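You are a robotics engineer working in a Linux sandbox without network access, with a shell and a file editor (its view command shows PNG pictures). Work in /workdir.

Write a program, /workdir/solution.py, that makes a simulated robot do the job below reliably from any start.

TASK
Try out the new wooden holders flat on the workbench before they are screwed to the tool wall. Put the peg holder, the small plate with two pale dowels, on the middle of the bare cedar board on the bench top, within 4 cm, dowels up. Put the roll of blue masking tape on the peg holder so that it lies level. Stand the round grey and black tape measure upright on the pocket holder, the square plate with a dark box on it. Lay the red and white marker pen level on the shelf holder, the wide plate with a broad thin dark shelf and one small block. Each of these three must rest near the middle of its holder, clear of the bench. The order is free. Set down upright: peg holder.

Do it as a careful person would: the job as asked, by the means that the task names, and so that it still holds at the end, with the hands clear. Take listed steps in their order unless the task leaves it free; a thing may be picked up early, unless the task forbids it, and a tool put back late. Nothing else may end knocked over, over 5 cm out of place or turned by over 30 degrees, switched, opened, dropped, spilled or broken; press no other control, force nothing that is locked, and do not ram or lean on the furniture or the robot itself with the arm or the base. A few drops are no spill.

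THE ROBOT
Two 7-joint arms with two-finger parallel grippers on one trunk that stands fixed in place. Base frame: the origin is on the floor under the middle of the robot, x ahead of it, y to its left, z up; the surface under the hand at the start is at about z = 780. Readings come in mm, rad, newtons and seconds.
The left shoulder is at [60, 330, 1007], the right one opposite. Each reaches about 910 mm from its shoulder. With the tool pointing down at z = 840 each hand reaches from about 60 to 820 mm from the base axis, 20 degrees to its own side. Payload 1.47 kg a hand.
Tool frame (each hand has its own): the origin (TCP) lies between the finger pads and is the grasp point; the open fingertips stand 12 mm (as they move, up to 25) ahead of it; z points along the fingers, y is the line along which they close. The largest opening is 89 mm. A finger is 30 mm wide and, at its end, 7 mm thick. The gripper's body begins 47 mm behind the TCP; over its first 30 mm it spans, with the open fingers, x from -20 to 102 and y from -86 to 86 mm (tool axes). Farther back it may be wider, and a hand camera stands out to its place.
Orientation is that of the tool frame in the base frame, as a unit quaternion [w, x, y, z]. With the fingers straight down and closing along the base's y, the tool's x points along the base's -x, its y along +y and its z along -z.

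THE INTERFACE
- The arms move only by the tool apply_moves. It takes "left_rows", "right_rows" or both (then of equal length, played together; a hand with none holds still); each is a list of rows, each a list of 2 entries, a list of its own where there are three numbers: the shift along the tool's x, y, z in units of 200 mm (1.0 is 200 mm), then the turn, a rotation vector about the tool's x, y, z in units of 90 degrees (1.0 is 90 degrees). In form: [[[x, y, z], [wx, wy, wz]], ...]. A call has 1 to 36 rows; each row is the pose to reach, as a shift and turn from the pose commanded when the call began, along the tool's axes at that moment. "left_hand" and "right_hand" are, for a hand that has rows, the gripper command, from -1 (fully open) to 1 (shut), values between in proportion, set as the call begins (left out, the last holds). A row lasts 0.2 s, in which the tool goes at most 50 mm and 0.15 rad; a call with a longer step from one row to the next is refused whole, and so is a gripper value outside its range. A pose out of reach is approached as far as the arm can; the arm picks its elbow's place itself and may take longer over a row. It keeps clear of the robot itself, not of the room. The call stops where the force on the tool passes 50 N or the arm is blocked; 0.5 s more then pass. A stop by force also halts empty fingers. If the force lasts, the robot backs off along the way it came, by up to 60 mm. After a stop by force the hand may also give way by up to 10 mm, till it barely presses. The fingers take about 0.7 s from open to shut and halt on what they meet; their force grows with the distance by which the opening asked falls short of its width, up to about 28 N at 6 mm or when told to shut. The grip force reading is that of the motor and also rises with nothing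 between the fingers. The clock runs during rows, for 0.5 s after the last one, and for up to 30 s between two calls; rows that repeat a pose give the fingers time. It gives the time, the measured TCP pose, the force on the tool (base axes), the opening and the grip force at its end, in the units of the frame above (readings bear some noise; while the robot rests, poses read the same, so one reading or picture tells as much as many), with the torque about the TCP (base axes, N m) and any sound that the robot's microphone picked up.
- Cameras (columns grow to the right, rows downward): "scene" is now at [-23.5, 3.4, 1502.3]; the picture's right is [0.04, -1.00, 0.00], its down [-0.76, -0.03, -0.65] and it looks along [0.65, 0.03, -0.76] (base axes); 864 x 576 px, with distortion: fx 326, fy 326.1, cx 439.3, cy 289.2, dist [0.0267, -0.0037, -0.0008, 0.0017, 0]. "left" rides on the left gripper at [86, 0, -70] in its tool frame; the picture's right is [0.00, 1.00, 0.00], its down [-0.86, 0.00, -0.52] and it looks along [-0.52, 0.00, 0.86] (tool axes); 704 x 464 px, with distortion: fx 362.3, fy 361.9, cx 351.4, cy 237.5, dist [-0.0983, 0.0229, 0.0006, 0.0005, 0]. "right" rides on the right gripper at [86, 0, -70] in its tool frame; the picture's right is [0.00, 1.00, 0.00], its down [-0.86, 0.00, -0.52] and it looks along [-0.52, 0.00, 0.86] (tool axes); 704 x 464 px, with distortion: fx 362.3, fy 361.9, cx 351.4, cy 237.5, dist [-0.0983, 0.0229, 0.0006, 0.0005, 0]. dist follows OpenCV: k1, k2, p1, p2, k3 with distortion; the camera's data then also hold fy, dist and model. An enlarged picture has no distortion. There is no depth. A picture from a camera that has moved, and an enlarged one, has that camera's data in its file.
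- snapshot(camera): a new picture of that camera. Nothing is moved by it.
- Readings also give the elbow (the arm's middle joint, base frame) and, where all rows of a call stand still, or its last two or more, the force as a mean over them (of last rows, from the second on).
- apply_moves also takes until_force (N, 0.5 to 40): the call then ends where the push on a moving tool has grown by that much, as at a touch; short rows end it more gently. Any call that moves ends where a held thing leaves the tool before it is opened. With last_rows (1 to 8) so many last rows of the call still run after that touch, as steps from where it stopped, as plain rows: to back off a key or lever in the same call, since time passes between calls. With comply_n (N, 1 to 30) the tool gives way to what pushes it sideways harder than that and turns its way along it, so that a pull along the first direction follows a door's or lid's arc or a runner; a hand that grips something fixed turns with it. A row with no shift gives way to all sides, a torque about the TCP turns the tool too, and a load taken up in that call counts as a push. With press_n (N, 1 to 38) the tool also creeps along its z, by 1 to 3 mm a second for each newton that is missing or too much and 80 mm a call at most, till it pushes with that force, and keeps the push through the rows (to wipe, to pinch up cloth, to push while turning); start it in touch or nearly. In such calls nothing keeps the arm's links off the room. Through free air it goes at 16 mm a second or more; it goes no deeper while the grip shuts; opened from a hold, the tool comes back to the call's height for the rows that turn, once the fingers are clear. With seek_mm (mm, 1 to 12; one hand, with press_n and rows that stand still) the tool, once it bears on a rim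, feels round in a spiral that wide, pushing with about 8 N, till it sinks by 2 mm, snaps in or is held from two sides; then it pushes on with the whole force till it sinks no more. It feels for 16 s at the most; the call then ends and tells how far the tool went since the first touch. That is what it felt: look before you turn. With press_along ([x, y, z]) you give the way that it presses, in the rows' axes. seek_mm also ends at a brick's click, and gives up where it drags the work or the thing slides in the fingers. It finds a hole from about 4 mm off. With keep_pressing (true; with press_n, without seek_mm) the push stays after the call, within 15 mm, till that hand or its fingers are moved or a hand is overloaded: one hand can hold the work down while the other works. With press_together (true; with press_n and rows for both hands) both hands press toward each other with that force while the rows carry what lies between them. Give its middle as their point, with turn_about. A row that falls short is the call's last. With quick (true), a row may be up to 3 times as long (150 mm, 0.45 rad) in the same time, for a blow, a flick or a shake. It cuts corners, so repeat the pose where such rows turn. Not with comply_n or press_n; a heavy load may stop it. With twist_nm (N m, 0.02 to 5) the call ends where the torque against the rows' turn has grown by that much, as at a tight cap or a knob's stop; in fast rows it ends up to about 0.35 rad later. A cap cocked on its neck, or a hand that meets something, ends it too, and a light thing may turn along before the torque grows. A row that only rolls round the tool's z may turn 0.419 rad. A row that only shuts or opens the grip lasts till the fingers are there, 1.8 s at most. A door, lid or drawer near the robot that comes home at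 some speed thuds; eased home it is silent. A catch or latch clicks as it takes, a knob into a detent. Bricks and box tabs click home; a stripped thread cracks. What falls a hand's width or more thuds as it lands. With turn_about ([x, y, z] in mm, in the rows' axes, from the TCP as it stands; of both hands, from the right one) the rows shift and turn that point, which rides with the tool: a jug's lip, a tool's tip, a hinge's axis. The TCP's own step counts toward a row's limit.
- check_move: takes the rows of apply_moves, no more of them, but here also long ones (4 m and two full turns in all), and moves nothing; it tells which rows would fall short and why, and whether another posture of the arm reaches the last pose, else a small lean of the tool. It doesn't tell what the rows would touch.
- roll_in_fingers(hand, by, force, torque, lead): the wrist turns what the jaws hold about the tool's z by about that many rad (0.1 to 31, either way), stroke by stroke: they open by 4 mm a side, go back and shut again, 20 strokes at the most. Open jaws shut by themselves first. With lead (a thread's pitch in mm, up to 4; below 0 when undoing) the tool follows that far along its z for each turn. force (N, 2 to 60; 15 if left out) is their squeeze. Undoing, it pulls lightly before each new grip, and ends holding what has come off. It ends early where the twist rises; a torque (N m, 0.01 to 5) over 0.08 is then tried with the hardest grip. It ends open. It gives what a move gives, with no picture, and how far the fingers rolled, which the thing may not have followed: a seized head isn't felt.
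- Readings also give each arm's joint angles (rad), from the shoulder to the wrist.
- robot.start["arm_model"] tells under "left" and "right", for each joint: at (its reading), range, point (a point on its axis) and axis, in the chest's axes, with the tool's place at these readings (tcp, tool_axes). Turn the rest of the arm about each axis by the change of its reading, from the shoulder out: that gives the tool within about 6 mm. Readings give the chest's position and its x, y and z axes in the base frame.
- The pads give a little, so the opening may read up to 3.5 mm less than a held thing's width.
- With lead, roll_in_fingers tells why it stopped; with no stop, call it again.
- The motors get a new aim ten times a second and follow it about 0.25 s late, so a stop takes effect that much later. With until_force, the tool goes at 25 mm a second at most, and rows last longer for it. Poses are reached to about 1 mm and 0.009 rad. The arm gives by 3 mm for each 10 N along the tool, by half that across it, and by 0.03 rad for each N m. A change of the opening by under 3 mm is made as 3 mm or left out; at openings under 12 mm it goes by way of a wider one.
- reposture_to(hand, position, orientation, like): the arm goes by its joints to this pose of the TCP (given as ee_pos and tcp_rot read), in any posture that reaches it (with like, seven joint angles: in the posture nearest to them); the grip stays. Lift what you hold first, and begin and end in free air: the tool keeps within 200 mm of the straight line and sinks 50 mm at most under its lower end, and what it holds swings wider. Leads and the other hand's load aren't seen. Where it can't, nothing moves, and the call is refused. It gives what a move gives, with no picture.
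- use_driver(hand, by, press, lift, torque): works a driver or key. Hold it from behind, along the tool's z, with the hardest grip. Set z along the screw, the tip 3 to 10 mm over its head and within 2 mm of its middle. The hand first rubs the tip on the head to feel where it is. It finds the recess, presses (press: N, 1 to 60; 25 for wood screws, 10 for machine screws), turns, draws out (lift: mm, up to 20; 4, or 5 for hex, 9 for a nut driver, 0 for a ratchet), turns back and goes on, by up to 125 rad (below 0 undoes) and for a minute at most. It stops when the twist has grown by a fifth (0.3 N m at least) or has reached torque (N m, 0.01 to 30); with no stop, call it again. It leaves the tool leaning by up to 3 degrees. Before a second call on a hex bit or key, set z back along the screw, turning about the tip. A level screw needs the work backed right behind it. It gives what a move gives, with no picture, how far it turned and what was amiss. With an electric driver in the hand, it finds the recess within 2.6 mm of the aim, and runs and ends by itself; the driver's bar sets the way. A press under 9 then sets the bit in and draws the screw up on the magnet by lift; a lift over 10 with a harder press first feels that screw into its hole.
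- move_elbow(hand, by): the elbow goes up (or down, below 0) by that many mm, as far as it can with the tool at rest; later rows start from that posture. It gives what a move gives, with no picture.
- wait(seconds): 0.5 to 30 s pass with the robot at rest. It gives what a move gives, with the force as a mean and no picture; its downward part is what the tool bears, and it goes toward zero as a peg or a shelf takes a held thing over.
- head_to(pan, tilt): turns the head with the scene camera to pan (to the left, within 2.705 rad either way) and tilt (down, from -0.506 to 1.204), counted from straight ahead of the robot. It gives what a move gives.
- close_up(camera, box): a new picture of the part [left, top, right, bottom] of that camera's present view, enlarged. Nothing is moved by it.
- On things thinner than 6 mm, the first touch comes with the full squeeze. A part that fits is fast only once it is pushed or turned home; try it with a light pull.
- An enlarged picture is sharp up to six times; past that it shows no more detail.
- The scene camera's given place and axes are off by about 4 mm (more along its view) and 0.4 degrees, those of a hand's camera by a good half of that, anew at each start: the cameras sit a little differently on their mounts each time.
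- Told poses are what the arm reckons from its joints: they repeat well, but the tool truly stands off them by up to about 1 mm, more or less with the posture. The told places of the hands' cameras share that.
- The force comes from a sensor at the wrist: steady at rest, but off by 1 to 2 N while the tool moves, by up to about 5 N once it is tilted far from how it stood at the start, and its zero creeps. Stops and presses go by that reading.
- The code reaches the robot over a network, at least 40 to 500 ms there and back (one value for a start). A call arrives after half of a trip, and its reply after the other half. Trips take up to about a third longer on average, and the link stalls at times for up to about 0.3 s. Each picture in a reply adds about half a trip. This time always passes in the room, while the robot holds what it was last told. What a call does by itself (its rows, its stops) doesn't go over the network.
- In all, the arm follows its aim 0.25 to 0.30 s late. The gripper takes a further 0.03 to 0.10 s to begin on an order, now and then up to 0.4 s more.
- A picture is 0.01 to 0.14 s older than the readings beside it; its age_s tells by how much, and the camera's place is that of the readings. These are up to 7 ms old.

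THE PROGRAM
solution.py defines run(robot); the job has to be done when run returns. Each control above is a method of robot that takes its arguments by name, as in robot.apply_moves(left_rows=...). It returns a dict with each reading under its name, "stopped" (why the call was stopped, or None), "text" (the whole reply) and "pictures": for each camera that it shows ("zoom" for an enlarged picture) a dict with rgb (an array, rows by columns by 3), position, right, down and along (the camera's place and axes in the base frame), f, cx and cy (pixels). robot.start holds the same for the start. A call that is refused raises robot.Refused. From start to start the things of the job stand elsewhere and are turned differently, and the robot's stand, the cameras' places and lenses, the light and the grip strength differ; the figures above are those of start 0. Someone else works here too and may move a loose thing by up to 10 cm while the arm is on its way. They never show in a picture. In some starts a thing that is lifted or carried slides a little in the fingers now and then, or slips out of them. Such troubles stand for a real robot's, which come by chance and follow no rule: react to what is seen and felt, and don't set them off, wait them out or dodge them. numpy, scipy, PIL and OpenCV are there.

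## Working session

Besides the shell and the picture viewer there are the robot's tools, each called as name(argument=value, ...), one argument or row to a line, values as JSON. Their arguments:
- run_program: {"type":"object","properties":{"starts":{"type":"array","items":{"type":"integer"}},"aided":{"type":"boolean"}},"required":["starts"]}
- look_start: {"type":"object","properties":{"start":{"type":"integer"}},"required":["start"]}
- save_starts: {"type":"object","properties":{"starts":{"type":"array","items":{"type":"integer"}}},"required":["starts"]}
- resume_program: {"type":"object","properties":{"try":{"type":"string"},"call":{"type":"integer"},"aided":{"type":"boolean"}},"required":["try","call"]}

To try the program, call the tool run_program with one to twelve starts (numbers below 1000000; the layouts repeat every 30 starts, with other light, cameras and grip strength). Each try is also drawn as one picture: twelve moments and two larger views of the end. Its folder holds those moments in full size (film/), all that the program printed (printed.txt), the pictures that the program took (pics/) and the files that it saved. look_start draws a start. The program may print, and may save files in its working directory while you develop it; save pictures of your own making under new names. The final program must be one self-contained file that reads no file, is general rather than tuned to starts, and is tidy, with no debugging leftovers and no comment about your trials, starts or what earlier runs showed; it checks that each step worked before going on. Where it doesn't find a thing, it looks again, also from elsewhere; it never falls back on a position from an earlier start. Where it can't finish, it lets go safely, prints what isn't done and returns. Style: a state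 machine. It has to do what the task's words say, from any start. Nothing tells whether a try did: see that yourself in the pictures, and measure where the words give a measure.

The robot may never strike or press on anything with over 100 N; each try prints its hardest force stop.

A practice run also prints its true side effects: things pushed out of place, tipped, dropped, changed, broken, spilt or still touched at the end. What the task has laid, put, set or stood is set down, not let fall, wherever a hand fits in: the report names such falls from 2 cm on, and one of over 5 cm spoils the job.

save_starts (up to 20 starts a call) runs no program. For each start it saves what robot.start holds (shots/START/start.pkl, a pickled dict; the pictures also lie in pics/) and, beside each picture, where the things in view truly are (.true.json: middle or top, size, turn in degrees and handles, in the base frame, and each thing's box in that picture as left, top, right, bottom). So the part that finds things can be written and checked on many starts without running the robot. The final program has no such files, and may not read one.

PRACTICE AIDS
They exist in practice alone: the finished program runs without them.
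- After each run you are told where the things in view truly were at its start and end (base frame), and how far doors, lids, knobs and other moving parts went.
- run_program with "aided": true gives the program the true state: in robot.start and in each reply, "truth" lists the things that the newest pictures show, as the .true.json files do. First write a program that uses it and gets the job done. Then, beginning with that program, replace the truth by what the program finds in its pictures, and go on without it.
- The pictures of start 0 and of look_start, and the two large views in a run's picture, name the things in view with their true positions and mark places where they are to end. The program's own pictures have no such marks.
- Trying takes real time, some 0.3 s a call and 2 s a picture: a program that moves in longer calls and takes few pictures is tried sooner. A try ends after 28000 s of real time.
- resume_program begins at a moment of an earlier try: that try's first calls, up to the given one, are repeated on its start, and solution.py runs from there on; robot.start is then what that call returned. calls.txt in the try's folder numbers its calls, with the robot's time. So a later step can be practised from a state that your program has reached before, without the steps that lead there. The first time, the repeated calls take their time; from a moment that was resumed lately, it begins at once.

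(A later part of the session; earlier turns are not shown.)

```bash
cd /workdir; cat src/30_arm.py src/40_plan.py
```

```text
# ---------------------------------------------------------------------------
# Arm kinematics (all methods work on a batch of postures)
# ---------------------------------------------------------------------------

class Arm:
    LIMIT_MARGIN = 0.15
    PARKED = np.array([[-0.75, -0.75, 0.0, 2.3, 0.0, 1.55, 0.0]])

    def __init__(self, model, chest):
        self.at = np.array(model["at"])
        self.low, self.high = np.array(model["range"]).T
        self.points = np.array(model["point"]) + chest
        self.axes = unit(np.array(model["axis"]))
        self.crosses = [np.cross(np.eye(3), axis) for axis in self.axes]
        self.tool = shift(*(np.array(model["tcp"]) + chest))
        self.tool[:3, :3] = Rotation.from_matrix(np.array(model["tool_axes"]).T).as_matrix()
        self.shoulder, elbow, wrist = self.points[[0, 3, 4]]
        self.length = np.linalg.norm(elbow - self.shoulder) + np.linalg.norm(wrist - elbow)
        wrist = carry(inverse(self.tool), wrist)
        self.wrist_back, self.wrist_aside = -wrist[2], np.hypot(*wrist[:2])

    def forward(self, q):
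        """The tool's poses, and a point on each joint's axis with that axis."""
        rotation, offset = np.tile(np.eye(3), (len(q), 1, 1)), np.zeros((len(q), 3))
        points, axes = [], []
        for joint, cross in enumerate(self.crosses):
            points.append(rotation @ self.points[joint] + offset)
            axes.append(rotation @ self.axes[joint])
            by = (q[:, joint] - self.at[joint])[:, None, None]
            rotation = rotation @ (np.eye(3) + np.sin(by) * cross + (1 - np.cos(by)) * (cross @ cross))
            offset = points[-1] - rotation @ self.points[joint]
        moved = np.tile(np.eye(4), (len(q), 1, 1))
        moved[:, :3, :3], moved[:, :3, 3] = rotation, offset
        return moved @ self.tool, np.stack(points, 1), np.stack(axes, 1)

    def step(self, q, goals, drift=None):
        """The smallest joint step toward the goals, and how far (mm) the tool is from them."""
        tool, points, axes = self.forward(q)
        error = np.c_[(goals[:, :3, 3] - tool[:, :3, 3]) / 300,
                      rotation_vector(goals[:, :3, :3] @ tool[:, :3, :3].transpose(0, 2, 1))]
        columns = np.concatenate([np.cross(axes, tool[:, None, :3, 3] - points) / 300, axes], 2)
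        jacobian = columns.transpose(0, 2, 1)
        drift = np.zeros_like(q) if drift is None else drift
        wanted = error[..., None] - jacobian @ drift[..., None]
        change = (columns @ np.linalg.solve(jacobian @ columns + 5e-4 * np.eye(6), wanted))[..., 0] + drift
        change /= np.maximum(1, np.abs(change).max(1, keepdims=True) / 0.4)
        return q + change, 300 * np.linalg.norm(error, axis=1)

    def natural(self, goals):
        """Elbow-up postures for the goals, with the last joint's angle left unwrapped."""
        out = goals[:, :3, 3] - self.wrist_back * goals[:, :3, 2] - self.shoulder
        q = np.tile([0.0, 0.2, 0.0, 1.6, 0.0, 1.3, 0.0], (len(goals), 1))
        q[:, 0] = np.arctan2(out[:, 1], out[:, 0]) * self.axes[0, 2]
        tool, _, axes = self.forward(q)
        q[:, 6] = (rotation_vector(goals[:, :3, :3] @ tool[:, :3, :3].transpose(0, 2, 1)) * axes[:, 6]).sum(1)
        for remaining in range(30, 0, -1):
            q, _ = self.step(q, goals, -0.3 * q * [0, 0, remaining > 6, 0, 0, 0, 0])
        q[:, 6] = (q[:, 6] + np.pi) % (2 * np.pi) - np.pi
        return q

    def follow(self, q, paths):
        """Postures along paths of poses as the robot takes them, and whether each path can be followed."""
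        postures, good = [], np.ones(len(q), bool)
        for goals in paths.transpose(1, 0, 2, 3):
            before = q
            for _ in range(3):
                q, miss = self.step(q, goals)
            good &= (miss < 3) & (np.abs(q - before).max(1) < 0.9)
            good &= ((q > self.low + self.LIMIT_MARGIN) & (q < self.high - self.LIMIT_MARGIN)).all(1)
            postures.append(q)
        return np.stack(postures, 1), good

    def spare_reach(self, pose):
        """By how much the arm could stretch further at this pose."""
        back = self.shoulder - pose[:3, 3] + self.wrist_back * pose[:3, 2]
        along = back @ pose[:3, 2]
        return self.length - np.hypot(along, np.sqrt(back @ back - along ** 2) - self.wrist_aside)

    def links(self, q):
        """Points along the middle of the arm, from the elbow to the flange."""
        tool, points, _ = self.forward(q[None])
        chain = [points[0, 3], points[0, 4], carry(tool[0], [0, 0, -self.wrist_back]), points[0, 6]]
        return np.vstack([np.linspace(a, b, count) for a, b, count in zip(chain, chain[1:], (10, 3, 3))])


# ---------------------------------------------------------------------------
# Planning: where to take a thing, where to set it down, and the way between
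# ---------------------------------------------------------------------------

HOLDER_OF = {"marker pen": "shelf holder", "tape measure": "pocket holder",
             "peg holder": "cedar board", "masking tape": "peg holder"}
FINGERS_DOWN = turn(x=180)
HOVER = 110.0          # how far back the hand stands to look at its work
TRANSIT = 965.0        # lowest point of an empty hand that changes its posture
RING_ENTRY = 42.0      # the roll comes down this far from the peg holder's middle, round a dowel and its screw
RING_REST = 32.0       # and is then slid in to here, where its bore meets that screw


class Bench:
    """What is known of the things on the bench."""

    def __init__(self):
        self.poses = {}
        self.clutter = np.zeros((0, 3))

    def points(self, name):
        return carry(self.poses[name], SHAPES[name].points)

    def obstacles(self, without):
        return np.vstack([self.clutter] + [self.points(name) for name in self.poses if name != without])


class HeightMap:
    """Height of the highest obstacle near each place on the bench."""
    CELL, CORNER, SIZE = 5.0, np.array([0.0, -900.0]), np.array([240, 360])

    def __init__(self, points, spread):
        grid = np.full(self.SIZE, BENCH, np.float32)
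        np.maximum.at(grid, self.cells(points), points[:, 2])
        width = 2 * round(spread / self.CELL) + 1
        self.grid = cv2.dilate(grid, cv2.getStructuringElement(cv2.MORPH_ELLIPSE, (width, width)))

    def cells(self, points):
        return tuple(np.clip((points[:, :2] - self.CORNER) / self.CELL, 0, self.SIZE - 1).astype(int).T)

    def at(self, points):
        return self.grid[self.cells(points)]


@dataclass
class Grasp:
    tool: np.ndarray        # the tool's pose, in the thing's frame
    width: float            # of the thing between the pads
    opening: float          # of the fingers on the way in
    cost: float = 0.0
    skew: float = 0.0       # the closing fingers turn the thing by this much

    def held(self):
        """The thing's pose in the tool frame once the fingers are shut."""
        pivot = shift(*carry(self.tool, [0, 0, 20]))
        return inverse(self.tool) @ pivot @ turn(z=self.skew) @ inverse(pivot)


@dataclass
class Plan:
    hand: str
    place: np.ndarray       # the tool's pose at the set-down
    cost: float
    pick: np.ndarray        # the tool's pose where the carrying begins
    grasp: Grasp = None
    spin: float = 0.0
    height: float = 0.0     # of the tool while carrying
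    entry: np.ndarray = None
    posture: np.ndarray = None


def marker_grasps(at_end):
    """Across the barrel. At its end the fingers stay outside the shelf holder's narrow slot."""
    grasps = []
    spots, leans = ((44,), (8, 16, 25, 35)) if at_end else ((-14, 15, 38), (0, 15, 30, 42, 52))
    skews = (0,) if at_end else (0, -25, 25, -45, 45, -58, 58)
    for end, camera, spot, lean, roll, skew in itertools.product(
            (0, 180), (0, 180), spots, leans, (0, -9, 9), skews):
        if skew and (lean < 30 or spot < 0):
            continue
        opening = 34 + 0.6 * abs(skew)
        tool = turn(x=roll) @ turn(y=lean) @ turn(z=camera) @ FINGERS_DOWN
        under = max(-gripper_lowest(tool, gap, FINGER_BOXES) for gap in (18, opening))
        tool = shift(*(tool[:3, 2] * (under - 7.2) / tool[2, 2])) @ tool
        x, _, z = min(carry(tool, [[-16, 0, 25], [16, 0, 25]]), key=lambda corner: corner[0])
        first_contact = x - z * np.tan(np.radians(lean)) if z < 0 else x + z / np.tan(np.radians(max(lean, 1)))
        tool = turn(z=end) @ shift(spot) @ turn(z=skew) @ shift(-first_contact) @ tool
        cost = abs(roll) / 6 + abs(skew) / 12 + (0 if at_end else (spot + 14) / 40)
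        grasps.append(Grasp(tool, 18, opening, cost, skew))
    return grasps


def tape_measure_grasps():
    """Across its two discs; or end to end and aslant, to stand it up from lying."""
    grasps = [Grasp(turn(y=lean) @ turn(z=camera) @ shift(z=8) @ FINGERS_DOWN, 35, 64, abs(lean) / 30)
              for lean in (0, -15, 15, -30, 30, -50, 50, -70, 70) for camera in (0, 180)]
    grasps += [Grasp(shift(z=-10) @ turn(x=lean) @ turn(z=camera) @ shift(z=back) @ FINGERS_DOWN, 70, 89, 3 + back / 9)
               for lean in (-45, 45, -35, 35) for camera in (-90, 90) for back in (8, 14)]
    return grasps


def peg_holder_grasps():
    """By the upper half of one dowel."""
    return [Grasp(dowel @ shift(z=DOWEL_LENGTH - 14) @ turn(z=way + swing) @ turn(y=lean) @ FINGERS_DOWN,
                  12, 36, abs(swing) / 25)
            for dowel in DOWELS for way in (-90, 90) for swing in (0, -30, 30, -60, 60, 90)
            for lean in (-8, 8, -30, 30)]


def masking_tape_grasps():
    """By its wall, leaning along it so that the knuckles pass beside the dowel."""
    return [Grasp(turn(z=way) @ shift(0, 47, -2) @ turn(y=lean) @ turn(z=camera) @ shift(z=25) @ FINGERS_DOWN, 18, 40)
            for way in range(0, 360, 30) for lean in (-26, -18, 18, 26) for camera in (0, 180)]


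def level(name, held):
    """A turn that puts the held thing the way it should rest."""
    if name != "marker pen":
        return np.eye(4)
    fingers = inverse(held)[:3, 2]
    return turn(x=np.degrees(np.arctan2(-fingers[1], -fingers[2])))


def holder_goals(name, held, holder):
    """Poses in which the thing may end on its holder, each with a cost."""
    if name == "marker pen":
        end = np.sign(inverse(held)[0, 3])
        goals = [(shift(0, 2.5, PLATE + 9) @ turn(z=way) @ shift(end * out), (out / 14) ** 2)
                 for way in (0, 180) for out in (6, 11, 16, 21, 26)]
    elif name == "tape measure":
        goals = [(shift(0, -14 - abs(swing) / 9, BOX_TOP + 33.5) @ turn(z=way + swing), abs(swing) / 15)
                 for way in (0, 180) for swing in (0, -20, 20, -50, 50, 90)]
    elif name == "peg holder":
        goals = [(shift(z=PLATE) @ turn(z=way + swing), (swing / 30) ** 2)
                 for way in (0, 180) for swing in (0, -20, 20, -50, 50, 90)]
    else:
        goals = [(shift(side * RING_ENTRY, 1, PLATE + 12.3) @ turn(z=way), 0)
                 for side in (-1, 1) for way in range(0, 360, 15)]
    return [(holder @ pose @ level(name, held), cost) for pose, cost in goals]


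def hover(pose):
    return pose @ shift(z=-HOVER)


class Planner:
    """Plans the moving of one thing, with all the others as obstacles."""
    MOST_LEAN = 60.0
    LEAST_CLEARANCE = 2.5
    BATCH, BATCHES = 40, 8

    def __init__(self, arms, bench, name):
        self.arms, self.bench, self.name = arms, bench, name
        self.obstacles = bench.obstacles(name)
        self.tree = cKDTree(self.obstacles)
        self.heights = HeightMap(self.obstacles, 25)
        self.known_costs = {}

    def pose_cost(self, hand, tool, gap, thing):
        """Cost of a tool pose at the thing's pose, from its lean, reach and room; infinite if it can't be."""
        spare = self.arms[hand].spare_reach(tool)
        lean = 180 - slope(tool)
        if spare < 6 or lean > self.MOST_LEAN:
            return np.inf
        key = (np.round(tool * [50, 50, 50, 1]).astype(int).tobytes(), gap)
        if key not in self.known_costs:
            self.known_costs[key] = self.room_cost(tool, gap, carry(thing, SHAPES[self.name].points)[:, 2].min())
        return self.known_costs[key] + (lean / 35) ** 2 + (max(0, 50 - spare) / 25) ** 2

    def room_cost(self, tool, gap, floor):
        if gripper_lowest(tool, gap) < floor - 0.5:
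            return np.inf
        near = self.obstacles[self.tree.query_ball_point(carry(tool, [0, 0, -60]), 220)]
        near = near[near[:, 2] > floor + 1.5]
        room = gripper_clearance(tool, gap, near)
        if room >= self.LEAST_CLEARANCE:
            room = min(room, *(gripper_clearance(pose, gap, near) for pose in
                               (tool @ shift(z=-20), tool @ shift(z=-45), shift(z=20) @ tool, shift(z=45) @ tool)))
        room = min(room, gripper_lowest(tool, gap, BODY_BOXES) - floor - 5)
        return np.inf if room < self.LEAST_CLEARANCE else (max(0, 18 - room) / 7) ** 2

    def free_goals(self, held, spots):
        return [(shift(*spot) @ turn(z=way) @ self.resting() @ level(self.name, held), cost)
                for spot, cost in spots for way in range(0, 360, 30)]

    def resting(self):
        return shift(z=-SHAPES[self.name].points[:, 2].min())

    def free_spots(self):
        """Bare places, on the bench or the board, within easy reach of the hand nearest to the thing's holder."""
        holder = self.bench.poses[HOLDER_OF[self.name]][:3, 3]
        shoulder = min((arm.shoulder for arm in self.arms.values()), key=lambda at: np.linalg.norm(at - holder))
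        front = min(pose[0, 3] for pose in self.bench.poses.values())
        spots = [(x, y, BENCH) for x in np.arange(front + 40, 760, 25) for y in range(-250, 400, 25)]
        spots += [tuple(carry(self.bench.poses["cedar board"], [x, 0, PLATE])) for x in (0, -50, 50)]
        spots = np.array(spots)
        around = HeightMap(self.obstacles, SHAPES[self.name].radius + 15)
        reach = np.linalg.norm(spots[:, :2] - shoulder[:2], axis=1)
        costs = (np.maximum(0, reach - 540) / 60) ** 2 + np.abs(spots[:, 1] - shoulder[1] / 4) / 150
        costs[around.at(spots) > spots[:, 2] + 4] = np.inf
        chosen = []
        for index in np.argsort(costs):
            if costs[index] < 9 and all(np.linalg.norm(spots[index] - spot) > 70 for spot, _ in chosen):
                chosen.append((spots[index], costs[index]))
        return chosen[:3]

    def set_downs(self, hand, start, grasp, held, spots):
        """Plans that carry the held thing from the start pose to its holder, or to one of the spots if given."""
        holder = self.bench.poses[HOLDER_OF[self.name]]
        goals = holder_goals(self.name, held, holder) if spots is None else self.free_goals(held, spots)
        in_thing = inverse(held)
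        plans = []
        for goal, cost in goals:
            place = goal @ in_thing
            cost += self.pose_cost(hand, place, grasp.width + 9, goal)
            if np.isfinite(cost):
                whole = place[:3, :3] @ start[:3, :3].T
                yaw = np.degrees(np.arctan2(whole[1, 0] - whole[0, 1], whole[0, 0] + whole[1, 1]))
                plans += [Plan(hand, place, cost + abs(yaw + spin) / 120, start, grasp, spin)
                          for spin in (0.0, -360 * np.sign(yaw)) if abs(yaw + spin) < 290]
        return plans

    def transfer(self, grasps, spots=None, avoid=()):
        """The best way to pick the thing up and set it down, or None. Picks near those to avoid cost more."""
        thing = self.bench.poses[self.name]
        picks = []
        for hand, grasp in itertools.product(HANDS, grasps):
            pick = thing @ grasp.tool
            cost = grasp.cost + self.pose_cost(hand, pick, grasp.opening, thing)
            cost += sum(4 for other in avoid if distance(other, pick) < 25 and angle_between(other, pick) < 25)
            if np.isfinite(cost):
                picks.append((cost, hand, pick, grasp))
        plans = []
        for hand in HANDS:
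            for cost, _, pick, grasp in sorted((p for p in picks if p[1] == hand), key=lambda p: p[0])[:40]:
                plans += [replace(plan, cost=plan.cost + cost)
                          for plan in self.set_downs(hand, pick, grasp, grasp.held(), spots)]
        return self.first_feasible(plans)

    def onward(self, hand, tool, posture, grasp, held, spots=None):
        """The best way to set down what the hand holds, from where the hand is, or None."""
        return self.first_feasible(self.set_downs(hand, tool, grasp, held, spots), posture, held)

    def first_feasible(self, plans, posture=None, held=None):
        plans = sorted(plans, key=lambda plan: plan.cost)[:self.BATCH * self.BATCHES]
        for first in range(0, len(plans), self.BATCH):
            batch = plans[first:first + self.BATCH]
            good = [plan for hand in HANDS
                    for plan in self.feasible([p for p in batch if p.hand == hand], posture, held)]
            if good:
                return min(good, key=lambda plan: plan.cost)
        return None

    def feasible(self, plans, posture, held):
        """Those plans (of one hand) whose whole way the arm can follow."""
        if not plans:
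            return []
        arm = self.arms[plans[0].hand]
        for plan in plans:
            plan.height = self.carrying_height(plan, plan.grasp.held() if held is None else held)
        good = np.ones(len(plans), bool)
        if posture is None:
            starts = arm.natural(np.array([plan.pick for plan in plans]))
            for plan in plans:
                plan.entry = transit_pose(arm, hover(plan.pick))
            ways_in = [np.vstack([line(p.pick, hover(p.pick), 3), line(hover(p.pick), p.entry, 5)]) for p in plans]
            postures, good = arm.follow(starts, np.array(ways_in))
            for plan, q in zip(plans, postures[:, -1]):
                plan.posture = q
        else:
            starts = np.tile(posture, (len(plans), 1))
        ways = []
        for plan in plans:
            lifted, over = raised(plan.pick, plan.height), raised(plan.place, plan.height)
            ways.append(np.vstack([line(plan.pick, lifted, 3), line(lifted, over, 20, plan.spin),
                                   line(over, plan.place, 3), line(plan.place, hover(plan.place), 3)]))
        postures, followed = arm.follow(starts, np.array(ways))
        return [plan for plan, ok, start, way in zip(plans, good & followed, starts, postures)
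                if ok and all(self.links_clear(arm, q) for q in (start, *way[2::5], way[-4]))]

    def links_clear(self, arm, q):
        links = arm.links(q)
        return (links[0, 2] > arm.shoulder[2] - 90 and abs(links[0, 1]) < 600 and links[:, 2].min() > BENCH + 75
                and self.tree.query(links)[0].min() > 65)

    def carrying_height(self, plan, held):
        """The lowest height of the tool at which hand and load pass well over all that is on the way."""
        load = np.vstack([carry(held, SHAPES[self.name].points[::7]), gripper_points(plan.grasp.width)])
        way = line(raised(plan.pick, 0), raised(plan.place, 0), 20, plan.spin)
        swept = (load @ way[:, :3, :3].transpose(0, 2, 1) + way[:, None, :3, 3]).reshape(-1, 3)
        return max((self.heights.at(swept) - swept[:, 2]).max() + 22, plan.place[2, 3] + 25)


def transit_pose(arm, pose):
    """A pose above the given one, high over everything and well within reach."""
    pose = shift(z=max(0, TRANSIT - gripper_lowest(pose, 89))) @ pose
    inward = unit((arm.shoulder - pose[:3, 3]) * [1, 1, 0])
    for _ in range(30):
        if arm.spare_reach(pose) < 60:
            pose = shift(*(10 * inward)) @ pose
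    return pose
```

```bash
cd /workdir; cat src/60_robot.py dev/spy.py dev/aided1.py dev/lib.py dev/cam.py; head -30 runs/005_start0/printed.txt
```

```text
# ---------------------------------------------------------------------------
# The robot's controls
# ---------------------------------------------------------------------------

class Body:
    """Moves the arms in poses of the base frame and keeps the newest readings."""
    MOST_ROWS = 36

    def __init__(self, robot):
        self.robot = robot
        self.readings = dict(robot.start)
        chest = np.array(robot.start["chest position"])
        self.arms = {hand: Arm(robot.start["arm_model"][hand], chest) for hand in HANDS}

    def call(self, control, **arguments):
        reply = getattr(self.robot, control)(**arguments)
        self.readings.update(reply)
        return reply

    def tool(self, hand):
        w, x, y, z = self.readings[hand + "_tcp_rot"]
        pose = shift(*self.readings[hand + "_ee_pos"])
        pose[:3, :3] = Rotation.from_quat([x, y, z, w]).as_matrix()
        return pose

    def posture(self, hand):
        return np.array(self.readings[hand + "_joint angles"])

    def gap(self, hand):
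        return self.readings[hand + "_finger_gap"]

    def rows(self, hand, poses):
        relative = inverse(self.tool(hand)) @ poses
        turns = rotation_vector(relative[:, :3, :3]) / (np.pi / 2)
        return [[(pose[:3, 3] / 200).tolist(), vector.tolist()] for pose, vector in zip(relative, turns)]

    def glide(self, hand, goal, mm=30.0, spin=0.0, force=None):
        """Goes straight to the goal at mm a row. Returns why the robot stopped short, or None."""
        start = self.tool(hand)
        poses = line(start, goal, steps_between(start, goal, mm, 6.0, spin), spin)
        guard = {} if force is None else {"until_force": force}
        for first in range(0, len(poses), 26):
            rows = self.rows(hand, poses[first:first + 26])
            stopped = self.call("apply_moves", **{hand + "_rows": rows}, **guard)["stopped"]
            if stopped:
                return stopped
        return None

    def set_gap(self, hand, gap):
        still = [[[0, 0, 0], [0, 0, 0]]] * 3
        return self.call("apply_moves", **{hand + "_rows": still, hand + "_hand": 1 - 2 * gap / 89})["stopped"]

    def reposture(self, hand, posture):
        pose = self.arms[hand].forward(posture[None])[0][0]
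        x, y, z, w = Rotation.from_matrix(pose[:3, :3]).as_quat().tolist()
        return self.call("reposture_to", hand=hand, position=pose[:3, 3].tolist(), orientation=[w, x, y, z],
                         like=posture.tolist())["stopped"]

    def rise(self, hand):
        tool = self.tool(hand)
        if gripper_lowest(tool, 89) < TRANSIT - 10:
            self.glide(hand, transit_pose(self.arms[hand], tool), 40)

    def park(self, hand):
        if np.abs(self.posture(hand) - Arm.PARKED[0]).max() > 0.2:
            self.rise(hand)
            self.reposture(hand, Arm.PARKED[0])

import pickle as _pickle
class Spy:
    """dev only: logs every call"""
    def __init__(s,robot):
        s._r=robot; s.start=robot.start; s.Refused=robot.Refused; s.log=[]; s.tag=''; s.last={}; s.n=0
        s.log.append(('start','',{},s.strip(robot.start)))
    def strip(s,rep):
        d={k:v for k,v in rep.items() if k!='pictures'}
        d['pictures']={c:{k:v for k,v in p.items() if k!='rgb'} for c,p in rep.get('pictures',{}).items()}
        return d
    def __getattr__(s,name):
        def f(**a):
            try: rep=getattr(s._r,name)(**a)
            except s.Refused as e:
                print('   REFUSED',name,e); raise
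            s.n+=1
            s.log.append((name,s.tag,a,s.strip(rep)))
            if rep.get('stopped'): print('   [%d] stopped:'%s.n,name,rep['stopped'])
            for l in rep['text'].split('\n'):
                if not any(l.startswith(k) for k in('clock','left_','right_','chest','head pan','taken','left joints allow','right joints allow')) and 'times; it has' not in l and l!=rep.get('stopped'): print('   [%d] text:'%s.n,l[:200])
            for t in rep.get('truth',[]):
                if t['name'] in('peg holder','cedar offcut','masking tape','tape measure','pocket holder','marker pen','shelf holder'):
                    o=s.last.get(t['name'])
                    if o and t['name']!=s.tag.split(':')[0] and (np.linalg.norm(np.subtract(o['centre'],t['centre']))>2.5 or abs(o['tilt']-t['tilt'])>3):
                        print('   [%d] MOVED'%s.n,s.tag,t['name'],o['centre'],o['yaw'],'->',t['centre'],t['yaw'],t['tilt'])
                    s.last[t['name']]=t
            return rep
        return f
    def save(s): _pickle.dump(s.log,open('log.pkl','wb'))

np.set_printoptions(precision=1,suppress=True,linewidth=200)
def truth_poses(things):
    P={}
    for t in things:
        n={'cedar offcut':'cedar board'}.get(t['name'],t['name'])
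        if n not in SHAPES: continue
        c=list(t['centre'])
        if n in('masking tape','tape measure','marker pen'): c[2]=sum(t['foot_top_z'])/2
        else: c[2]=t['foot_top_z'][0]
        P[n]=shift(*c)@turn(z=t['yaw'])
    return P
def run(robot):
    robot=Spy(robot)
    try: job(robot)
    finally: robot.save()
def job(robot):
    body=Body(robot); bench=Bench()
    G={'marker pen':marker_grasps(True),'tape measure':tape_measure_grasps(),'peg holder':peg_holder_grasps(),'masking tape':masking_tape_grasps()}
    def look(cam):
        rep=body.call('snapshot',camera=cam); bench.poses.update(truth_poses(rep['truth']))
    def tr(n,h,what):
        t=robot.last.get(n)
        print('  [%d]'%robot.n,what,'t=%.0f'%body.readings['clock'],'tcp',body.tool(h)[:3,3],'gap',body.gap(h),body.readings[h+'_finger_force'],'F',body.readings[h+'_ft_force'],t and (carry(inverse(body.tool(h)),t['centre']),t['centre'],t['yaw'],t['tilt'],t['foot_top_z']))
    def survey():
        robot.tag='survey'
        for h in HANDS: body.park(h)
        look('scene')
        p=body.readings['pictures']['scene']; w=min(p['f']*0.72,430)
        body.call('close_up',camera='scene',box=[int(p['cx']-w),int(p['cy']-w*2/3),int(p['cx']+w),int(p['cy']+w*2/3)])
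    body.call('head_to',pan=0,tilt=0.9)
    def transfer(n):
        for attempt in range(3):
            pl=Planner(body.arms,bench,n); spots=None; p=pl.transfer(G[n])
            if n=='marker pen' and (p is None or p.cost>5.5):
                spots=pl.free_spots(); p=pl.transfer(marker_grasps(False),spots)
            if p is None: print('no plan',n); return False
            h=p.hand; robot.tag='go'
            print(n,h,'cost',p.cost,'staging' if spots else '','skew',p.grasp.skew,'lean',180-slope(p.pick))
            body.rise(h); body.reposture(h,p.posture); body.set_gap(h,p.grasp.opening)
            was=bench.poses[n]
            look(h); tr(n,h,'entry')
            body.glide(h,hover(p.pick)); look(h); tr(n,h,'hover')
            if distance(was,bench.poses[n])>4: print('moved before hover'); body.rise(h); survey(); continue
            body.glide(h,p.pick@shift(z=-40)); look(h); tr(n,h,'near')
            if distance(was,bench.poses[n])>4: print('moved before near'); body.glide(h,hover(p.pick)); survey(); continue
            body.glide(h,p.pick,4,force=6); tr(n,h,'pick'); print('   err',(inverse(p.pick)@body.tool(h))[:3,3],angle_between(p.pick,body.tool(h)))
            robot.tag=n+':hold'
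            body.set_gap(h,0); tr(n,h,'shut')
            s=body.glide(h,raised(p.pick,p.height),15); look(h); tr(n,h,'lifted')
            if not s:
                was=bench.poses[HOLDER_OF[n]]
                s=body.glide(h,raised(p.place,p.height),25,p.spin); look(h); tr(n,h,'over')
            if s or body.gap(h)<5:
                print('LOST'); body.call('wait',seconds=1); look(h); tr(n,h,'lost'); survey(); print(robot.last[n]); continue
            held=inverse(body.tool(h))@bench.poses[n]
            if n=='marker pen': held=held@turn(x=0)
            if distance(was,bench.poses[HOLDER_OF[n]])>3:
                print('holder moved')
                p=Planner(body.arms,bench,n).onward(h,body.tool(h),body.posture(h),p.grasp,p.grasp.held(),spots)
                body.glide(h,raised(body.tool(h),p.height)); body.glide(h,raised(p.place,p.height),25,p.spin); look(h)
            want=p.place@p.grasp.held(); now=bench.poses[n][:3,3]
            fix=(want[:3,3]-now)-(p.place[:3,3]-body.tool(h)[:3,3]); print('   fix',fix)
            place=shift(*fix)@p.place
            s=body.glide(h,shift(z=12)@place,5,force=6); look(h); tr(n,h,'low')
            if n=='masking tape' and not s:
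                body.glide(h,shift(z=4)@place,3,force=6)
                d=unit((bench.poses['peg holder'][:3,3]-want[:3,3])*[1,1,0])*(RING_ENTRY-RING_REST)
                place=shift(*d)@place; body.glide(h,shift(z=4)@place,2,force=6); tr(n,h,'slid')
            if not s: s=body.glide(h,shift(z=-8)@place,1.2,force=3.5)
            tr(n,h,'down'); print('   dz',body.tool(h)[2,3]-place[2,3])
            body.set_gap(h,p.grasp.width+9); tr(n,h,'open')
            body.glide(h,body.tool(h)@shift(z=-40),10); body.glide(h,body.tool(h)@shift(z=-70),30); look(h); tr(n,h,'back')
            print('  REL',(inverse(bench.poses[HOLDER_OF[n]])@bench.poses[n])[:3,3],robot.last[n]['tilt'])
            survey()
            if not spots: return True
    survey()
    for n in HOLDER_OF: transfer(n)
    for n in HOLDER_OF: print('FINAL',n,(inverse(bench.poses[HOLDER_OF[n]])@bench.poses[n])[:3,3],robot.last[n]['tilt'])
import glob,pickle,json,time,sys
for f in sorted(glob.glob('/workdir/src/[1-8]*.py')): exec(compile(open(f).read(),f,'exec'))
np.set_printoptions(precision=1,suppress=True,linewidth=200)
NAME={'cedar offcut':'cedar board'}
def truth_poses(things):
    P={}
    for t in things:
        n=NAME.get(t['name'],t['name'])
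        if n not in SHAPES: continue
        c=list(t['centre'])
        if n in('masking tape','tape measure','marker pen'): c[2]=sum(t['foot_top_z'])/2
        else: c[2]=t['foot_top_z'][0]
        P[n]=shift(*c)@turn(z=t['yaw'])
    return P
def start_truth(s):
    return sum((json.load(open(f'/workdir/shots/{s}/pics/000_{c}.true.json'))['things'] for c in('scene','left','right')),[])
import numpy as np, json, cv2
class Cam:
    def __init__(s,p):
        s.c=np.array(p['position'],float); s.R=np.array([p['right'],p['down'],p['along']],float)
        u,_,vt=np.linalg.svd(s.R); s.R=u@vt
        s.K=np.array([[p['f'],0,p['cx']],[0,p.get('fy',p['f']),p['cy']],[0,0,1.]])
        s.d=np.array(p.get('dist',np.zeros(5)) if p.get('dist') is not None else np.zeros(5),float)
        s.rgb=p.get('rgb')
    def proj(s,P):
        P=np.asarray(P,float); q=(P-s.c)@s.R.T
        x=q[...,0]/q[...,2]; y=q[...,1]/q[...,2]; r=x*x+y*y; k1,k2,p1,p2,k3=s.d
        g=1+k1*r+k2*r*r+k3*r**3
        return np.stack([(x*g+2*p1*x*y+p2*(r+2*x*x))*s.K[0,0]+s.K[0,2],(y*g+p1*(r+2*y*y)+2*p2*x*y)*s.K[1,1]+s.K[1,2]],-1)
    def ray(s,uv):
        n=cv2.undistortPoints(np.array(uv,float).reshape(-1,1,2),s.K,s.d).reshape(-1,2)
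        d=np.c_[n,np.ones(len(n))]@s.R
        return d/np.linalg.norm(d,axis=1,keepdims=True)
    def onz(s,uv,z):
        d=s.ray(uv); return s.c+d*((z-s.c[2])/d[:,2])[:,None]
def load(f):
    p=json.load(open(f+'.json')); p['rgb']=cv2.imread(f+'.png')[...,::-1]; return Cam(p)
def tri(obs):
    A=np.zeros((3,3));b=np.zeros(3)
    for c,uv in obs:
        d=c.ray(uv)[0]; M=np.eye(3)-np.outer(d,d); A+=M;b+=M@c.c
    P=np.linalg.solve(A,b)
    return P,[round(float(np.linalg.norm(c.proj(P)-uv)),1) for c,uv in obs]
['stopped', 'text', 'clock', 'left_ee_pos', 'left_tcp_rot', 'left_ft_force', 'left_moment', 'left_finger_gap', 'left_finger_force', 'left_joint angles', 'left_elbow', 'right_ee_pos', 'right_tcp_rot', 'right_ft_force', 'right_moment', 'right_finger_gap', 'right_finger_force', 'right_joint angles', 'right_elbow', 'chest position', 'chest axes', 'head pan, tilt', 'taken', 'truth', 'pictures', 'arm_model']
start rel [43. -1. 81.] ring [590.0, 33.0, 923.0] 0 [910.0, 936.0] peg [591.0, 76.0, 842.0] -90.0 0 F [0.1, -0.1, -0.8] None
over both rel [ 0. 10. 82.] ring [601.0, 76.0, 924.0] 0 [911.0, 937.0] peg [591.0, 76.0, 842.0] -90.0 0 F [0.0, -0.1, -0.8] None
over both rel [-1. 13. 81.] ring [604.0, 77.0, 923.0] 0 [910.0, 936.0] peg [591.0, 76.0, 842.0] -90.0 0 F [0.2, 0.0, -0.9] None
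down rel [-1. 12. 57.] ring [603.0, 77.0, 899.0] 0 [886.0, 911.0] peg [591.0, 76.0, 842.0] -90.0 0 F [-0.3, 0.1, -1.0] stopped in row 29 (left hand):
down rel [ 1. 13. 58.] ring [604.0, 75.0, 900.0] 0 [888.0, 913.0] peg [591.0, 76.0, 842.0] -90.0 0 F [-0.1, -0.1, 0.2] stopped in row 10 (left hand):
down rel [ 0. 12. 56.] ring [603.0, 77.0, 898.0] 1 [885.0, 912.0] peg [591.0, 77.0, 842.0] -90.0 0 F [-0.5, -0.1, -0.9] stopped in row 11 (left hand):
up rel [ 1. 12. 65.] ring [603.0, 76.0, 907.0] 1 [894.0, 921.0] peg [591.0, 77.0, 842.0] -90.0 0 F [-0.1, -0.1, -1.2] None
round one rel [41.  8. 26.] ring [599.0, 36.0, 868.0] 1 [855.0, 882.0] peg [591.0, 77.0, 842.0] -90.0 0 F [0.0, -0.2, -0.9] None
toward other rel [39.  8. 26.] ring [599.0, 38.0, 868.0] 1 [855.0, 882.0] peg [591.0, 77.0, 842.0] -90.0 0 F [0.1, 0.2, -0.8] None
toward other rel [35.  8. 27.] ring [599.0, 42.0, 869.0] 1 [855.0, 882.0] peg [591.0, 77.0, 842.0] -90.0 0 F [0.1, 0.0, -0.9] None
toward other rel [32.  9. 27.] ring [600.0, 45.0, 869.0] 1 [855.0, 883.0] peg [591.0, 77.0, 842.0] -90.0 0 F [0.0, -0.2, -0.9] None
toward other rel [29.  9. 26.] ring [600.0, 48.0, 868.0] 1 [855.0, 882.0] peg [591.0, 77.0, 842.0] -90.0 0 F [0.1, -0.3, -1.2] None
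toward other rel [29.1  7.5 27. ] ring [600.0, 51.0, 869.0] 1 [855.0, 882.0] peg [592.0, 80.0, 842.0] -89.0 0 F [-0.1, -0.6, -0.7] None
toward other rel [28.1  7.5 27. ] ring [600.0, 54.0, 869.0] 1 [855.0, 883.0] peg [592.0, 82.0, 842.0] -89.0 0 F [0.2, -0.7, -1.1] None
away rel [66.1  6.8 27. ] ring [600.0, 16.0, 869.0] 1 [855.0, 882.0] peg [592.0, 82.0, 842.0] -89.0 0 F [0.1, 0.7, -1.1] None
away rel [65.  8. 26.] ring [600.0, 14.0, 868.0] 1 [855.0, 882.0] peg [592.0, 79.0, 842.0] -90.0 0 F [-0.2, 0.5, -0.9] None
away rel [65.  8. 26.] ring [600.0, 12.0, 868.0] 1 [855.0, 882.0] peg [592.0, 77.0, 842.0] -90.0 0 F [0.0, 0.3, -1.1] None
away rel [65.  8. 26.] ring [600.0, 10.0, 868.0] 1 [855.0, 882.0] peg [592.0, 75.0, 842.0] -90.0 0 F [0.0, 0.5, -0.8] None
away rel [65.  8. 26.] ring [600.0, 8.0, 868.0] 1 [854.0, 882.0] peg [592.0, 73.0, 842.0] -90.0 0 F [0.0, 0.4, -0.9] None
. rel [65.  8. 26.] ring [600.0, 8.0, 868.0] 1 [854.0, 882.0] peg [592.0, 73.0, 842.0] -90.0 0 F [0.0, 0.4, -0.9] None
low toward rel [ 40.   3. -13.] ring [595.0, 33.0, 829.0] 1 [815.0, 842.0] peg [592.0, 73.0, 842.0] -90.0 0 F [0.0, 0.2, -0.8] None
low toward rel [ 37.   2. -14.] ring [594.0, 36.0, 828.0] 1 [815.0, 842.0] peg [592.0, 73.0, 842.0] -90.0 0 F [0.0, 0.0, -0.9] None
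low toward rel [ 35.   2. -14.] ring [594.0, 38.0, 828.0] 1 [815.0, 842.0] peg [592.0, 73.0, 842.0] -90.0 0 F [-0.1, 0.0, -0.9] None
low toward rel [ 32.   2. -13.] ring [594.0, 41.0, 829.0] 1 [815.0, 842.0] peg [592.0, 73.0, 842.0] -90.0 0 F [0.1, -0.1, -1.0] None
low toward rel [ 31.   2. -14.] ring [594.0, 43.0, 828.0] 1 [815.0, 842.0] peg [592.0, 74.0, 842.0] -90.0 0 F [0.1, -0.7, -0.9] None
low toward rel [ 31.   2. -13.] ring [595.0, 46.0, 829.0] 1 [815.0, 842.0] peg [593.0, 77.0, 842.0] -90.0 0 F [-0.1, -0.3, -1.1] None
low toward rel [ 31.   1. -14.] ring [595.0, 48.0, 828.0] 1 [815.0, 842.0] peg [594.0, 79.0, 842.0] -90.0 0 F [-0.2, -0.5, -1.0] None
```

```bash
cd /workdir; cat > dev/quiet.py <<'E'

_logf=open('log.txt','w')
_print=print
def print(*a,**k): _print(*a,**k,file=_logf,flush=True)
E
cd src; cat 10_geom.py 20_shapes.py 30_arm.py 40_plan.py 60_robot.py ../dev/quiet.py ../dev/spy.py ../dev/aided1.py > ../solution.py
```

```text
(no output)
```

run_program(
  starts=[1,2,3,4,5,6],
  aided=true,
)

```text
start 1: the program ran to its end; ended at 155 s after 101 calls; force stops 0; side effects: none; picture: runs/006_start1/film.png
truly, at the start (base frame, mm): peg holder middle [372.0, 210.0, 826.0], turned 89.0 degrees; cedar offcut middle [564.0, -2.0, 788.0], turned -87.0 degrees; masking tape middle [389.0, 19.0, 792.0], turned -172.0 degrees; tape measure middle [416.0, -146.0, 813.0], turned -156.0 degrees; pocket holder middle [419.0, -319.0, 818.0], turned -32.0 degrees; marker pen middle [724.0, -12.0, 789.0], turned -81.0 degrees; shelf holder middle [496.0, 356.0, 823.0], turned -9.0 degrees; wood screw middle [493.0, 338.0, 809.0], turned 28.0 degrees; wood screw middle [374.0, 278.0, 809.0], turned 126.0 degrees; wood screw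 middle [506.0, 421.0, 809.0], turned -9.0 degrees; wood screw middle [370.0, 142.0, 809.0], turned 89.0 degrees; wood screw middle [636.0, 536.0, 809.0], turned -47.0 degrees; left bench drawer middle [525.0, 272.0, 645.0], slid to 0.0 (shut 0.0, open 360.0); clamp screw middle [610.0, -247.0, 793.0], turned to -0.0 degrees (shut 0.0, open 360.0); clamp holder middle [707.0, 525.0, 825.0], turned -84.0 degrees
truly, at the end (base frame, mm): peg holder middle [565.0, -3.0, 842.0], turned 93.0 degrees; cedar offcut middle [564.0, -2.0, 788.0], turned -87.0 degrees; masking tape middle [563.0, 29.0, 824.0], turned -179.0 degrees; tape measure middle [412.0, -331.0, 889.0], turned 148.0 degrees; pocket holder middle [419.0, -319.0, 818.0], turned -32.0 degrees; marker pen middle [476.0, 363.0, 805.0], turned -8.0 degrees; shelf holder middle [496.0, 356.0, 823.0], turned -9.0 degrees; pencil middle [451.0, -530.0, 784.0], turned -90.0 degrees; wood screw middle [493.0, 338.0, 809.0], turned 28.0 degrees
truly, parts that move: left bench drawer slides from 0 (shut) to 360 (open) mm: 0 at the start, 0 to 0 on the way, 0 at the end; clamp screw turns from 0 (shut) to 360 (open) degrees: -0 at the start, -0 to -0 on the way, -0 at the end; right bench drawer slides from 0 (shut) to 360 (open) mm: 0 at the start, 0 to 0 on the way, 0 at the end; clamp pad slides from -18 (shut) to 120 (open) mm: -0 at the start, -0 to -0 on the way, -0 at the end; driver bit turns from 0 (shut) to 360 (open) degrees: 0 at the start, 0 to 0 on the way, 0 at the end

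start 2: the program ran to its end; ended at 147 s after 101 calls; force stops 0; side effects: none; picture: runs/006_start2/film.png
truly, at the start (base frame, mm): peg holder middle [353.0, 206.0, 826.0], turned -86.0 degrees; cedar offcut middle [570.0, 46.0, 788.0], turned -91.0 degrees; masking tape middle [355.0, 50.0, 792.0], turned -90.0 degrees; tape measure middle [383.0, -130.0, 813.0], turned -58.0 degrees; pocket holder middle [490.0, -348.0, 818.0], turned 73.0 degrees; marker pen middle [699.0, 242.0, 789.0], turned 160.0 degrees; shelf holder middle [464.0, 440.0, 823.0], turned -64.0 degrees; wood screw middle [348.0, 274.0, 809.0], turned -86.0 degrees; wood screw middle [358.0, 138.0, 809.0], turned -49.0 degrees; wood screw middle [448.0, 432.0, 809.0], turned -27.0 degrees; clamp screw middle [608.0, -247.0, 793.0], turned to -0.0 degrees (shut 0.0, open 360.0)
truly, at the end (base frame, mm): peg holder middle [570.0, 46.0, 842.0], turned -91.0 degrees; cedar offcut middle [570.0, 46.0, 788.0], turned -91.0 degrees; masking tape middle [571.0, 14.0, 824.0], turned -93.0 degrees; tape measure middle [504.0, -351.0, 889.0], turned -107.0 degrees; pocket holder middle [490.0, -348.0, 818.0], turned 73.0 degrees; marker pen middle [457.0, 460.0, 805.0], turned 117.0 degrees; shelf holder middle [464.0, 440.0, 823.0], turned -64.0 degrees; wood screw middle [448.0, 432.0, 809.0], turned -27.0 degrees; pencil middle [450.0, -530.0, 784.0], turned -90.0 degrees
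truly, parts that move: clamp screw turns from 0 (shut) to 360 (open) degrees: -0 at the start, -0 to -0 on the way, -0 at the end; left bench drawer slides from 0 (shut) to 360 (open) mm: 0 at the start, 0 to 0 on the way, 0 at the end; right bench drawer slides from 0 (shut) to 360 (open) mm: 0 at the start, 0 to 0 on the way, 0 at the end; clamp pad slides from -18 (shut) to 120 (open) mm: -0 at the start, -0 to -0 on the way, -0 at the end; direction switch slides from 5 (shut) to -5 (open) mm: 5 at the start, 5 to 5 on the way, 5 at the end; driver bit turns from 0 (shut) to 360 (open) degrees: 0 at the start, 0 to 0 on the way, 0 at the end

start 3: the program ran to its end; ended at 178 s after 113 calls; force stops 0; side effects: none; picture: runs/006_start3/film.png
truly, at the start (base frame, mm): peg holder middle [453.0, 248.0, 826.0], turned -10.0 degrees; cedar offcut middle [559.0, 20.0, 788.0], turned -77.0 degrees; masking tape middle [373.0, 100.0, 792.0], turned -90.0 degrees; tape measure middle [339.0, -42.0, 813.0], turned -96.0 degrees; pocket holder middle [488.0, -275.0, 818.0], turned 156.0 degrees; marker pen middle [742.0, 71.0, 789.0], turned 12.0 degrees; shelf holder middle [668.0, 323.0, 823.0], turned 41.0 degrees; wood screw middle [625.0, 373.0, 809.0], turned 41.0 degrees; wood screw middle [520.0, 236.0, 809.0], turned 27.0 degrees; wood screw middle [386.0, 259.0, 809.0], turned -10.0 degrees; wood screw middle [680.0, 309.0, 809.0], turned 78.0 degrees; clamp screw middle [626.0, -197.0, 793.0], turned to -0.0 degrees (shut 0.0, open 360.0); wood screw middle [652.0, 585.0, 809.0], turned -47.0 degrees; clamp pad middle [735.0, -220.0, 793.0], slid to -0.0 (shut -18.0, open 120.0); clamp holder middle [723.0, 575.0, 825.0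], turned -84.0 degrees; left bench drawer middle [525.0, 322.0, 645.0], slid to 0.0 (shut 0.0, open 360.0)
truly, at the end (base frame, mm): peg holder middle [560.0, 20.0, 842.0], turned -77.0 degrees; cedar offcut middle [559.0, 20.0, 788.0], turned -77.0 degrees; masking tape middle [555.0, 51.0, 824.0], turned -75.0 degrees; tape measure middle [494.0, -262.0, 889.0], turned -24.0 degrees; pocket holder middle [488.0, -275.0, 818.0], turned 156.0 degrees; marker pen middle [651.0, 311.0, 805.0], turned 41.0 degrees; shelf holder middle [668.0, 323.0, 823.0], turned 41.0 degrees; pencil middle [450.0, -480.0, 784.0], turned -90.0 degrees
truly, parts that move: clamp screw turns from 0 (shut) to 360 (open) degrees: -0 at the start, -0 to -0 on the way, -0 at the end; clamp pad slides from -18 (shut) to 120 (open) mm: -0 at the start, -0 to -0 on the way, -0 at the end; left bench drawer slides from 0 (shut) to 360 (open) mm: 0 at the start, 0 to 0 on the way, 0 at the end; right bench drawer slides from 0 (shut) to 360 (open) mm: 0 at the start, 0 to 0 on the way, 0 at the end; direction switch slides from 5 (shut) to -5 (open) mm: 5 at the start, 5 to 5 on the way, 5 at the end; driver bit turns from 0 (shut) to 360 (open) degrees: 0 at the start, 0 to 0 on the way, 0 at the end; driver trigger slides from 0 (shut) to 8 (open) mm: -0 at the start, -0 to -0 on the way, -0 at the end

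start 4: the program ran to its end; ended at 213 s after 156 calls; force stops 0; side effects: none; picture: runs/006_start4/film.png
truly, at the start (base frame, mm): peg holder middle [339.0, 251.0, 826.0], turned 84.0 degrees; cedar offcut middle [650.0, 286.0, 788.0], turned 175.0 degrees; masking tape middle [418.0, 66.0, 792.0], turned -1.0 degrees; tape measure middle [436.0, -84.0, 813.0], turned -26.0 degrees; pocket holder middle [377.0, -217.0, 818.0], turned -100.0 degrees; marker pen middle [863.0, -30.0, 789.0], turned -89.0 degrees; shelf holder middle [497.0, 497.0, 823.0], turned 40.0 degrees; wood screw middle [346.0, 319.0, 809.0], turned 121.0 degrees; wood screw middle [332.0, 183.0, 809.0], turned 84.0 degrees; wood screw middle [509.0, 483.0, 809.0], turned 77.0 degrees; wood screw middle [454.0, 547.0, 809.0], turned 40.0 degrees; clamp screw middle [653.0, -217.0, 793.0], turned to -0.0 degrees (shut 0.0, open 360.0)
truly, at the end (base frame, mm): peg holder middle [650.0, 287.0, 842.0], turned -5.0 degrees; cedar offcut middle [650.0, 286.0, 788.0], turned 175.0 degrees; masking tape middle [619.0, 290.0, 824.0], turned -3.0 degrees; tape measure middle [363.0, -215.0, 889.0], turned -100.0 degrees; pocket holder middle [377.0, -217.0, 818.0], turned -100.0 degrees; marker pen middle [553.0, 125.0, 788.0], turned -115.0 degrees; shelf holder middle [497.0, 497.0, 823.0], turned 40.0 degrees; wood screw middle [454.0, 547.0, 809.0], turned 40.0 degrees; pencil middle [451.0, -530.0, 784.0], turned -90.0 degrees; wood screw middle [509.0, 483.0, 809.0], turned 77.0 degrees
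truly, parts that move: clamp screw turns from 0 (shut) to 360 (open) degrees: -0 at the start, -0 to -0 on the way, -0 at the end; clamp pad slides from -18 (shut) to 120 (open) mm: -0 at the start, -0 to -0 on the way, -0 at the end; left bench drawer slides from 0 (shut) to 360 (open) mm: 0 at the start, 0 to 0 on the way, 0 at the end; right bench drawer slides from 0 (shut) to 360 (open) mm: 0 at the start, 0 to 0 on the way, 0 at the end

start 5: the program ran to its end; ended at 166 s after 125 calls; force stops 0; side effects: none; picture: runs/006_start5/film.png
truly, at the start (base frame, mm): peg holder middle [420.0, 325.0, 826.0], turned 165.0 degrees; cedar offcut middle [625.0, 99.0, 788.0], turned -80.0 degrees; masking tape middle [439.0, 164.0, 792.0], turned -145.0 degrees; tape measure middle [413.0, 16.0, 813.0], turned -175.0 degrees; pocket holder middle [486.0, -274.0, 818.0], turned 42.0 degrees; marker pen middle [815.0, 340.0, 789.0], turned 106.0 degrees; shelf holder middle [690.0, 425.0, 823.0], turned -180.0 degrees; wood screw middle [354.0, 342.0, 809.0], turned -158.0 degrees; wood screw middle [486.0, 308.0, 809.0], turned 165.0 degrees; clamp screw middle [703.0, -159.0, 793.0], turned to -0.0 degrees (shut 0.0, open 360.0); wood screw middle [690.0, 359.0, 809.0], turned -180.0 degrees
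truly, at the end (base frame, mm): peg holder middle [626.0, 98.0, 842.0], turned 100.0 degrees; cedar offcut middle [625.0, 99.0, 788.0], turned -80.0 degrees; masking tape middle [620.0, 129.0, 824.0], turned -142.0 degrees; tape measure middle [496.0, -285.0, 889.0], turned -138.0 degrees; pocket holder middle [486.0, -274.0, 818.0], turned 42.0 degrees; marker pen middle [669.0, 424.0, 805.0], turned -179.0 degrees; shelf holder middle [690.0, 425.0, 823.0], turned -180.0 degrees; pencil middle [500.0, -480.0, 784.0], turned -90.0 degrees
truly, parts that move: clamp screw turns from 0 (shut) to 360 (open) degrees: -0 at the start, -0 to -0 on the way, -0 at the end; left bench drawer slides from 0 (shut) to 360 (open) mm: 0 at the start, 0 to 0 on the way, 0 at the end; right bench drawer slides from 0 (shut) to 360 (open) mm: 0 at the start, 0 to 0 on the way, 0 at the end; clamp pad slides from -18 (shut) to 120 (open) mm: -0 at the start, -0 to -0 on the way, -0 at the end; driver bit turns from 0 (shut) to 360 (open) degrees: 0 at the start, 0 to 0 on the way, 0 at the end; direction switch slides from 5 (shut) to -5 (open) mm: 5 at the start, 5 to 5 on the way, 5 at the end

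start 6: the program ran to its end; ended at 146 s after 101 calls; force stops 0; side effects: none; picture: runs/006_start6/film.png
truly, at the start (base frame, mm): peg holder middle [397.0, 137.0, 826.0], turned -102.0 degrees; cedar offcut middle [651.0, 34.0, 788.0], turned -175.0 degrees; masking tape middle [404.0, -75.0, 792.0], turned -6.0 degrees; tape measure middle [469.0, -195.0, 813.0], turned 50.0 degrees; pocket holder middle [561.0, -458.0, 818.0], turned 80.0 degrees; marker pen middle [719.0, 198.0, 789.0], turned -92.0 degrees; shelf holder middle [565.0, 245.0, 823.0], turned 178.0 degrees; wood screw middle [411.0, 203.0, 809.0], turned -102.0 degrees; wood screw middle [383.0, 70.0, 809.0], turned -65.0 degrees; wood screw middle [562.0, 179.0, 809.0], turned 178.0 degrees; wood screw middle [566.0, 263.0, 809.0], turned -145.0 degrees; clamp screw middle [653.0, -321.0, 793.0], turned to -0.0 degrees (shut 0.0, open 360.0); left bench drawer middle [525.0, 222.0, 645.0], slid to 0.0 (shut 0.0, open 360.0); right bench drawer middle [525.0, -303.0, 645.0], slid to 0.0 (shut 0.0, open 360.0)
truly, at the end (base frame, mm): peg holder middle [652.0, 34.0, 842.0], turned -175.0 degrees; cedar offcut middle [651.0, 34.0, 788.0], turned -175.0 degrees; masking tape middle [621.0, 31.0, 824.0], turned -27.0 degrees; tape measure middle [575.0, -460.0, 889.0], turned 80.0 degrees; pocket holder middle [561.0, -458.0, 818.0], turned 80.0 degrees; marker pen middle [586.0, 241.0, 805.0], turned 179.0 degrees; shelf holder middle [565.0, 245.0, 823.0], turned 178.0 degrees; pencil middle [450.0, -580.0, 784.0], turned -90.0 degrees
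truly, parts that move: clamp screw turns from 0 (shut) to 360 (open) degrees: -0 at the start, -0 to -0 on the way, -0 at the end; left bench drawer slides from 0 (shut) to 360 (open) mm: 0 at the start, 0 to 0 on the way, 0 at the end; right bench drawer slides from 0 (shut) to 360 (open) mm: 0 at the start, 0 to 0 on the way, 0 at the end; clamp pad slides from -18 (shut) to 120 (open) mm: -0 at the start, -0 to -0 on the way, -0 at the end; driver bit turns from 0 (shut) to 360 (open) degrees: 0 at the start, 0 to 0 on the way, 0 at the end; direction switch slides from 5 (shut) to -5 (open) mm: 5 at the start, 5 to 5 on the way, 5 at the end; driver trigger slides from 0 (shut) to 8 (open) mm: -0 at the start, -0 to -0 on the way, -0 at the end
```

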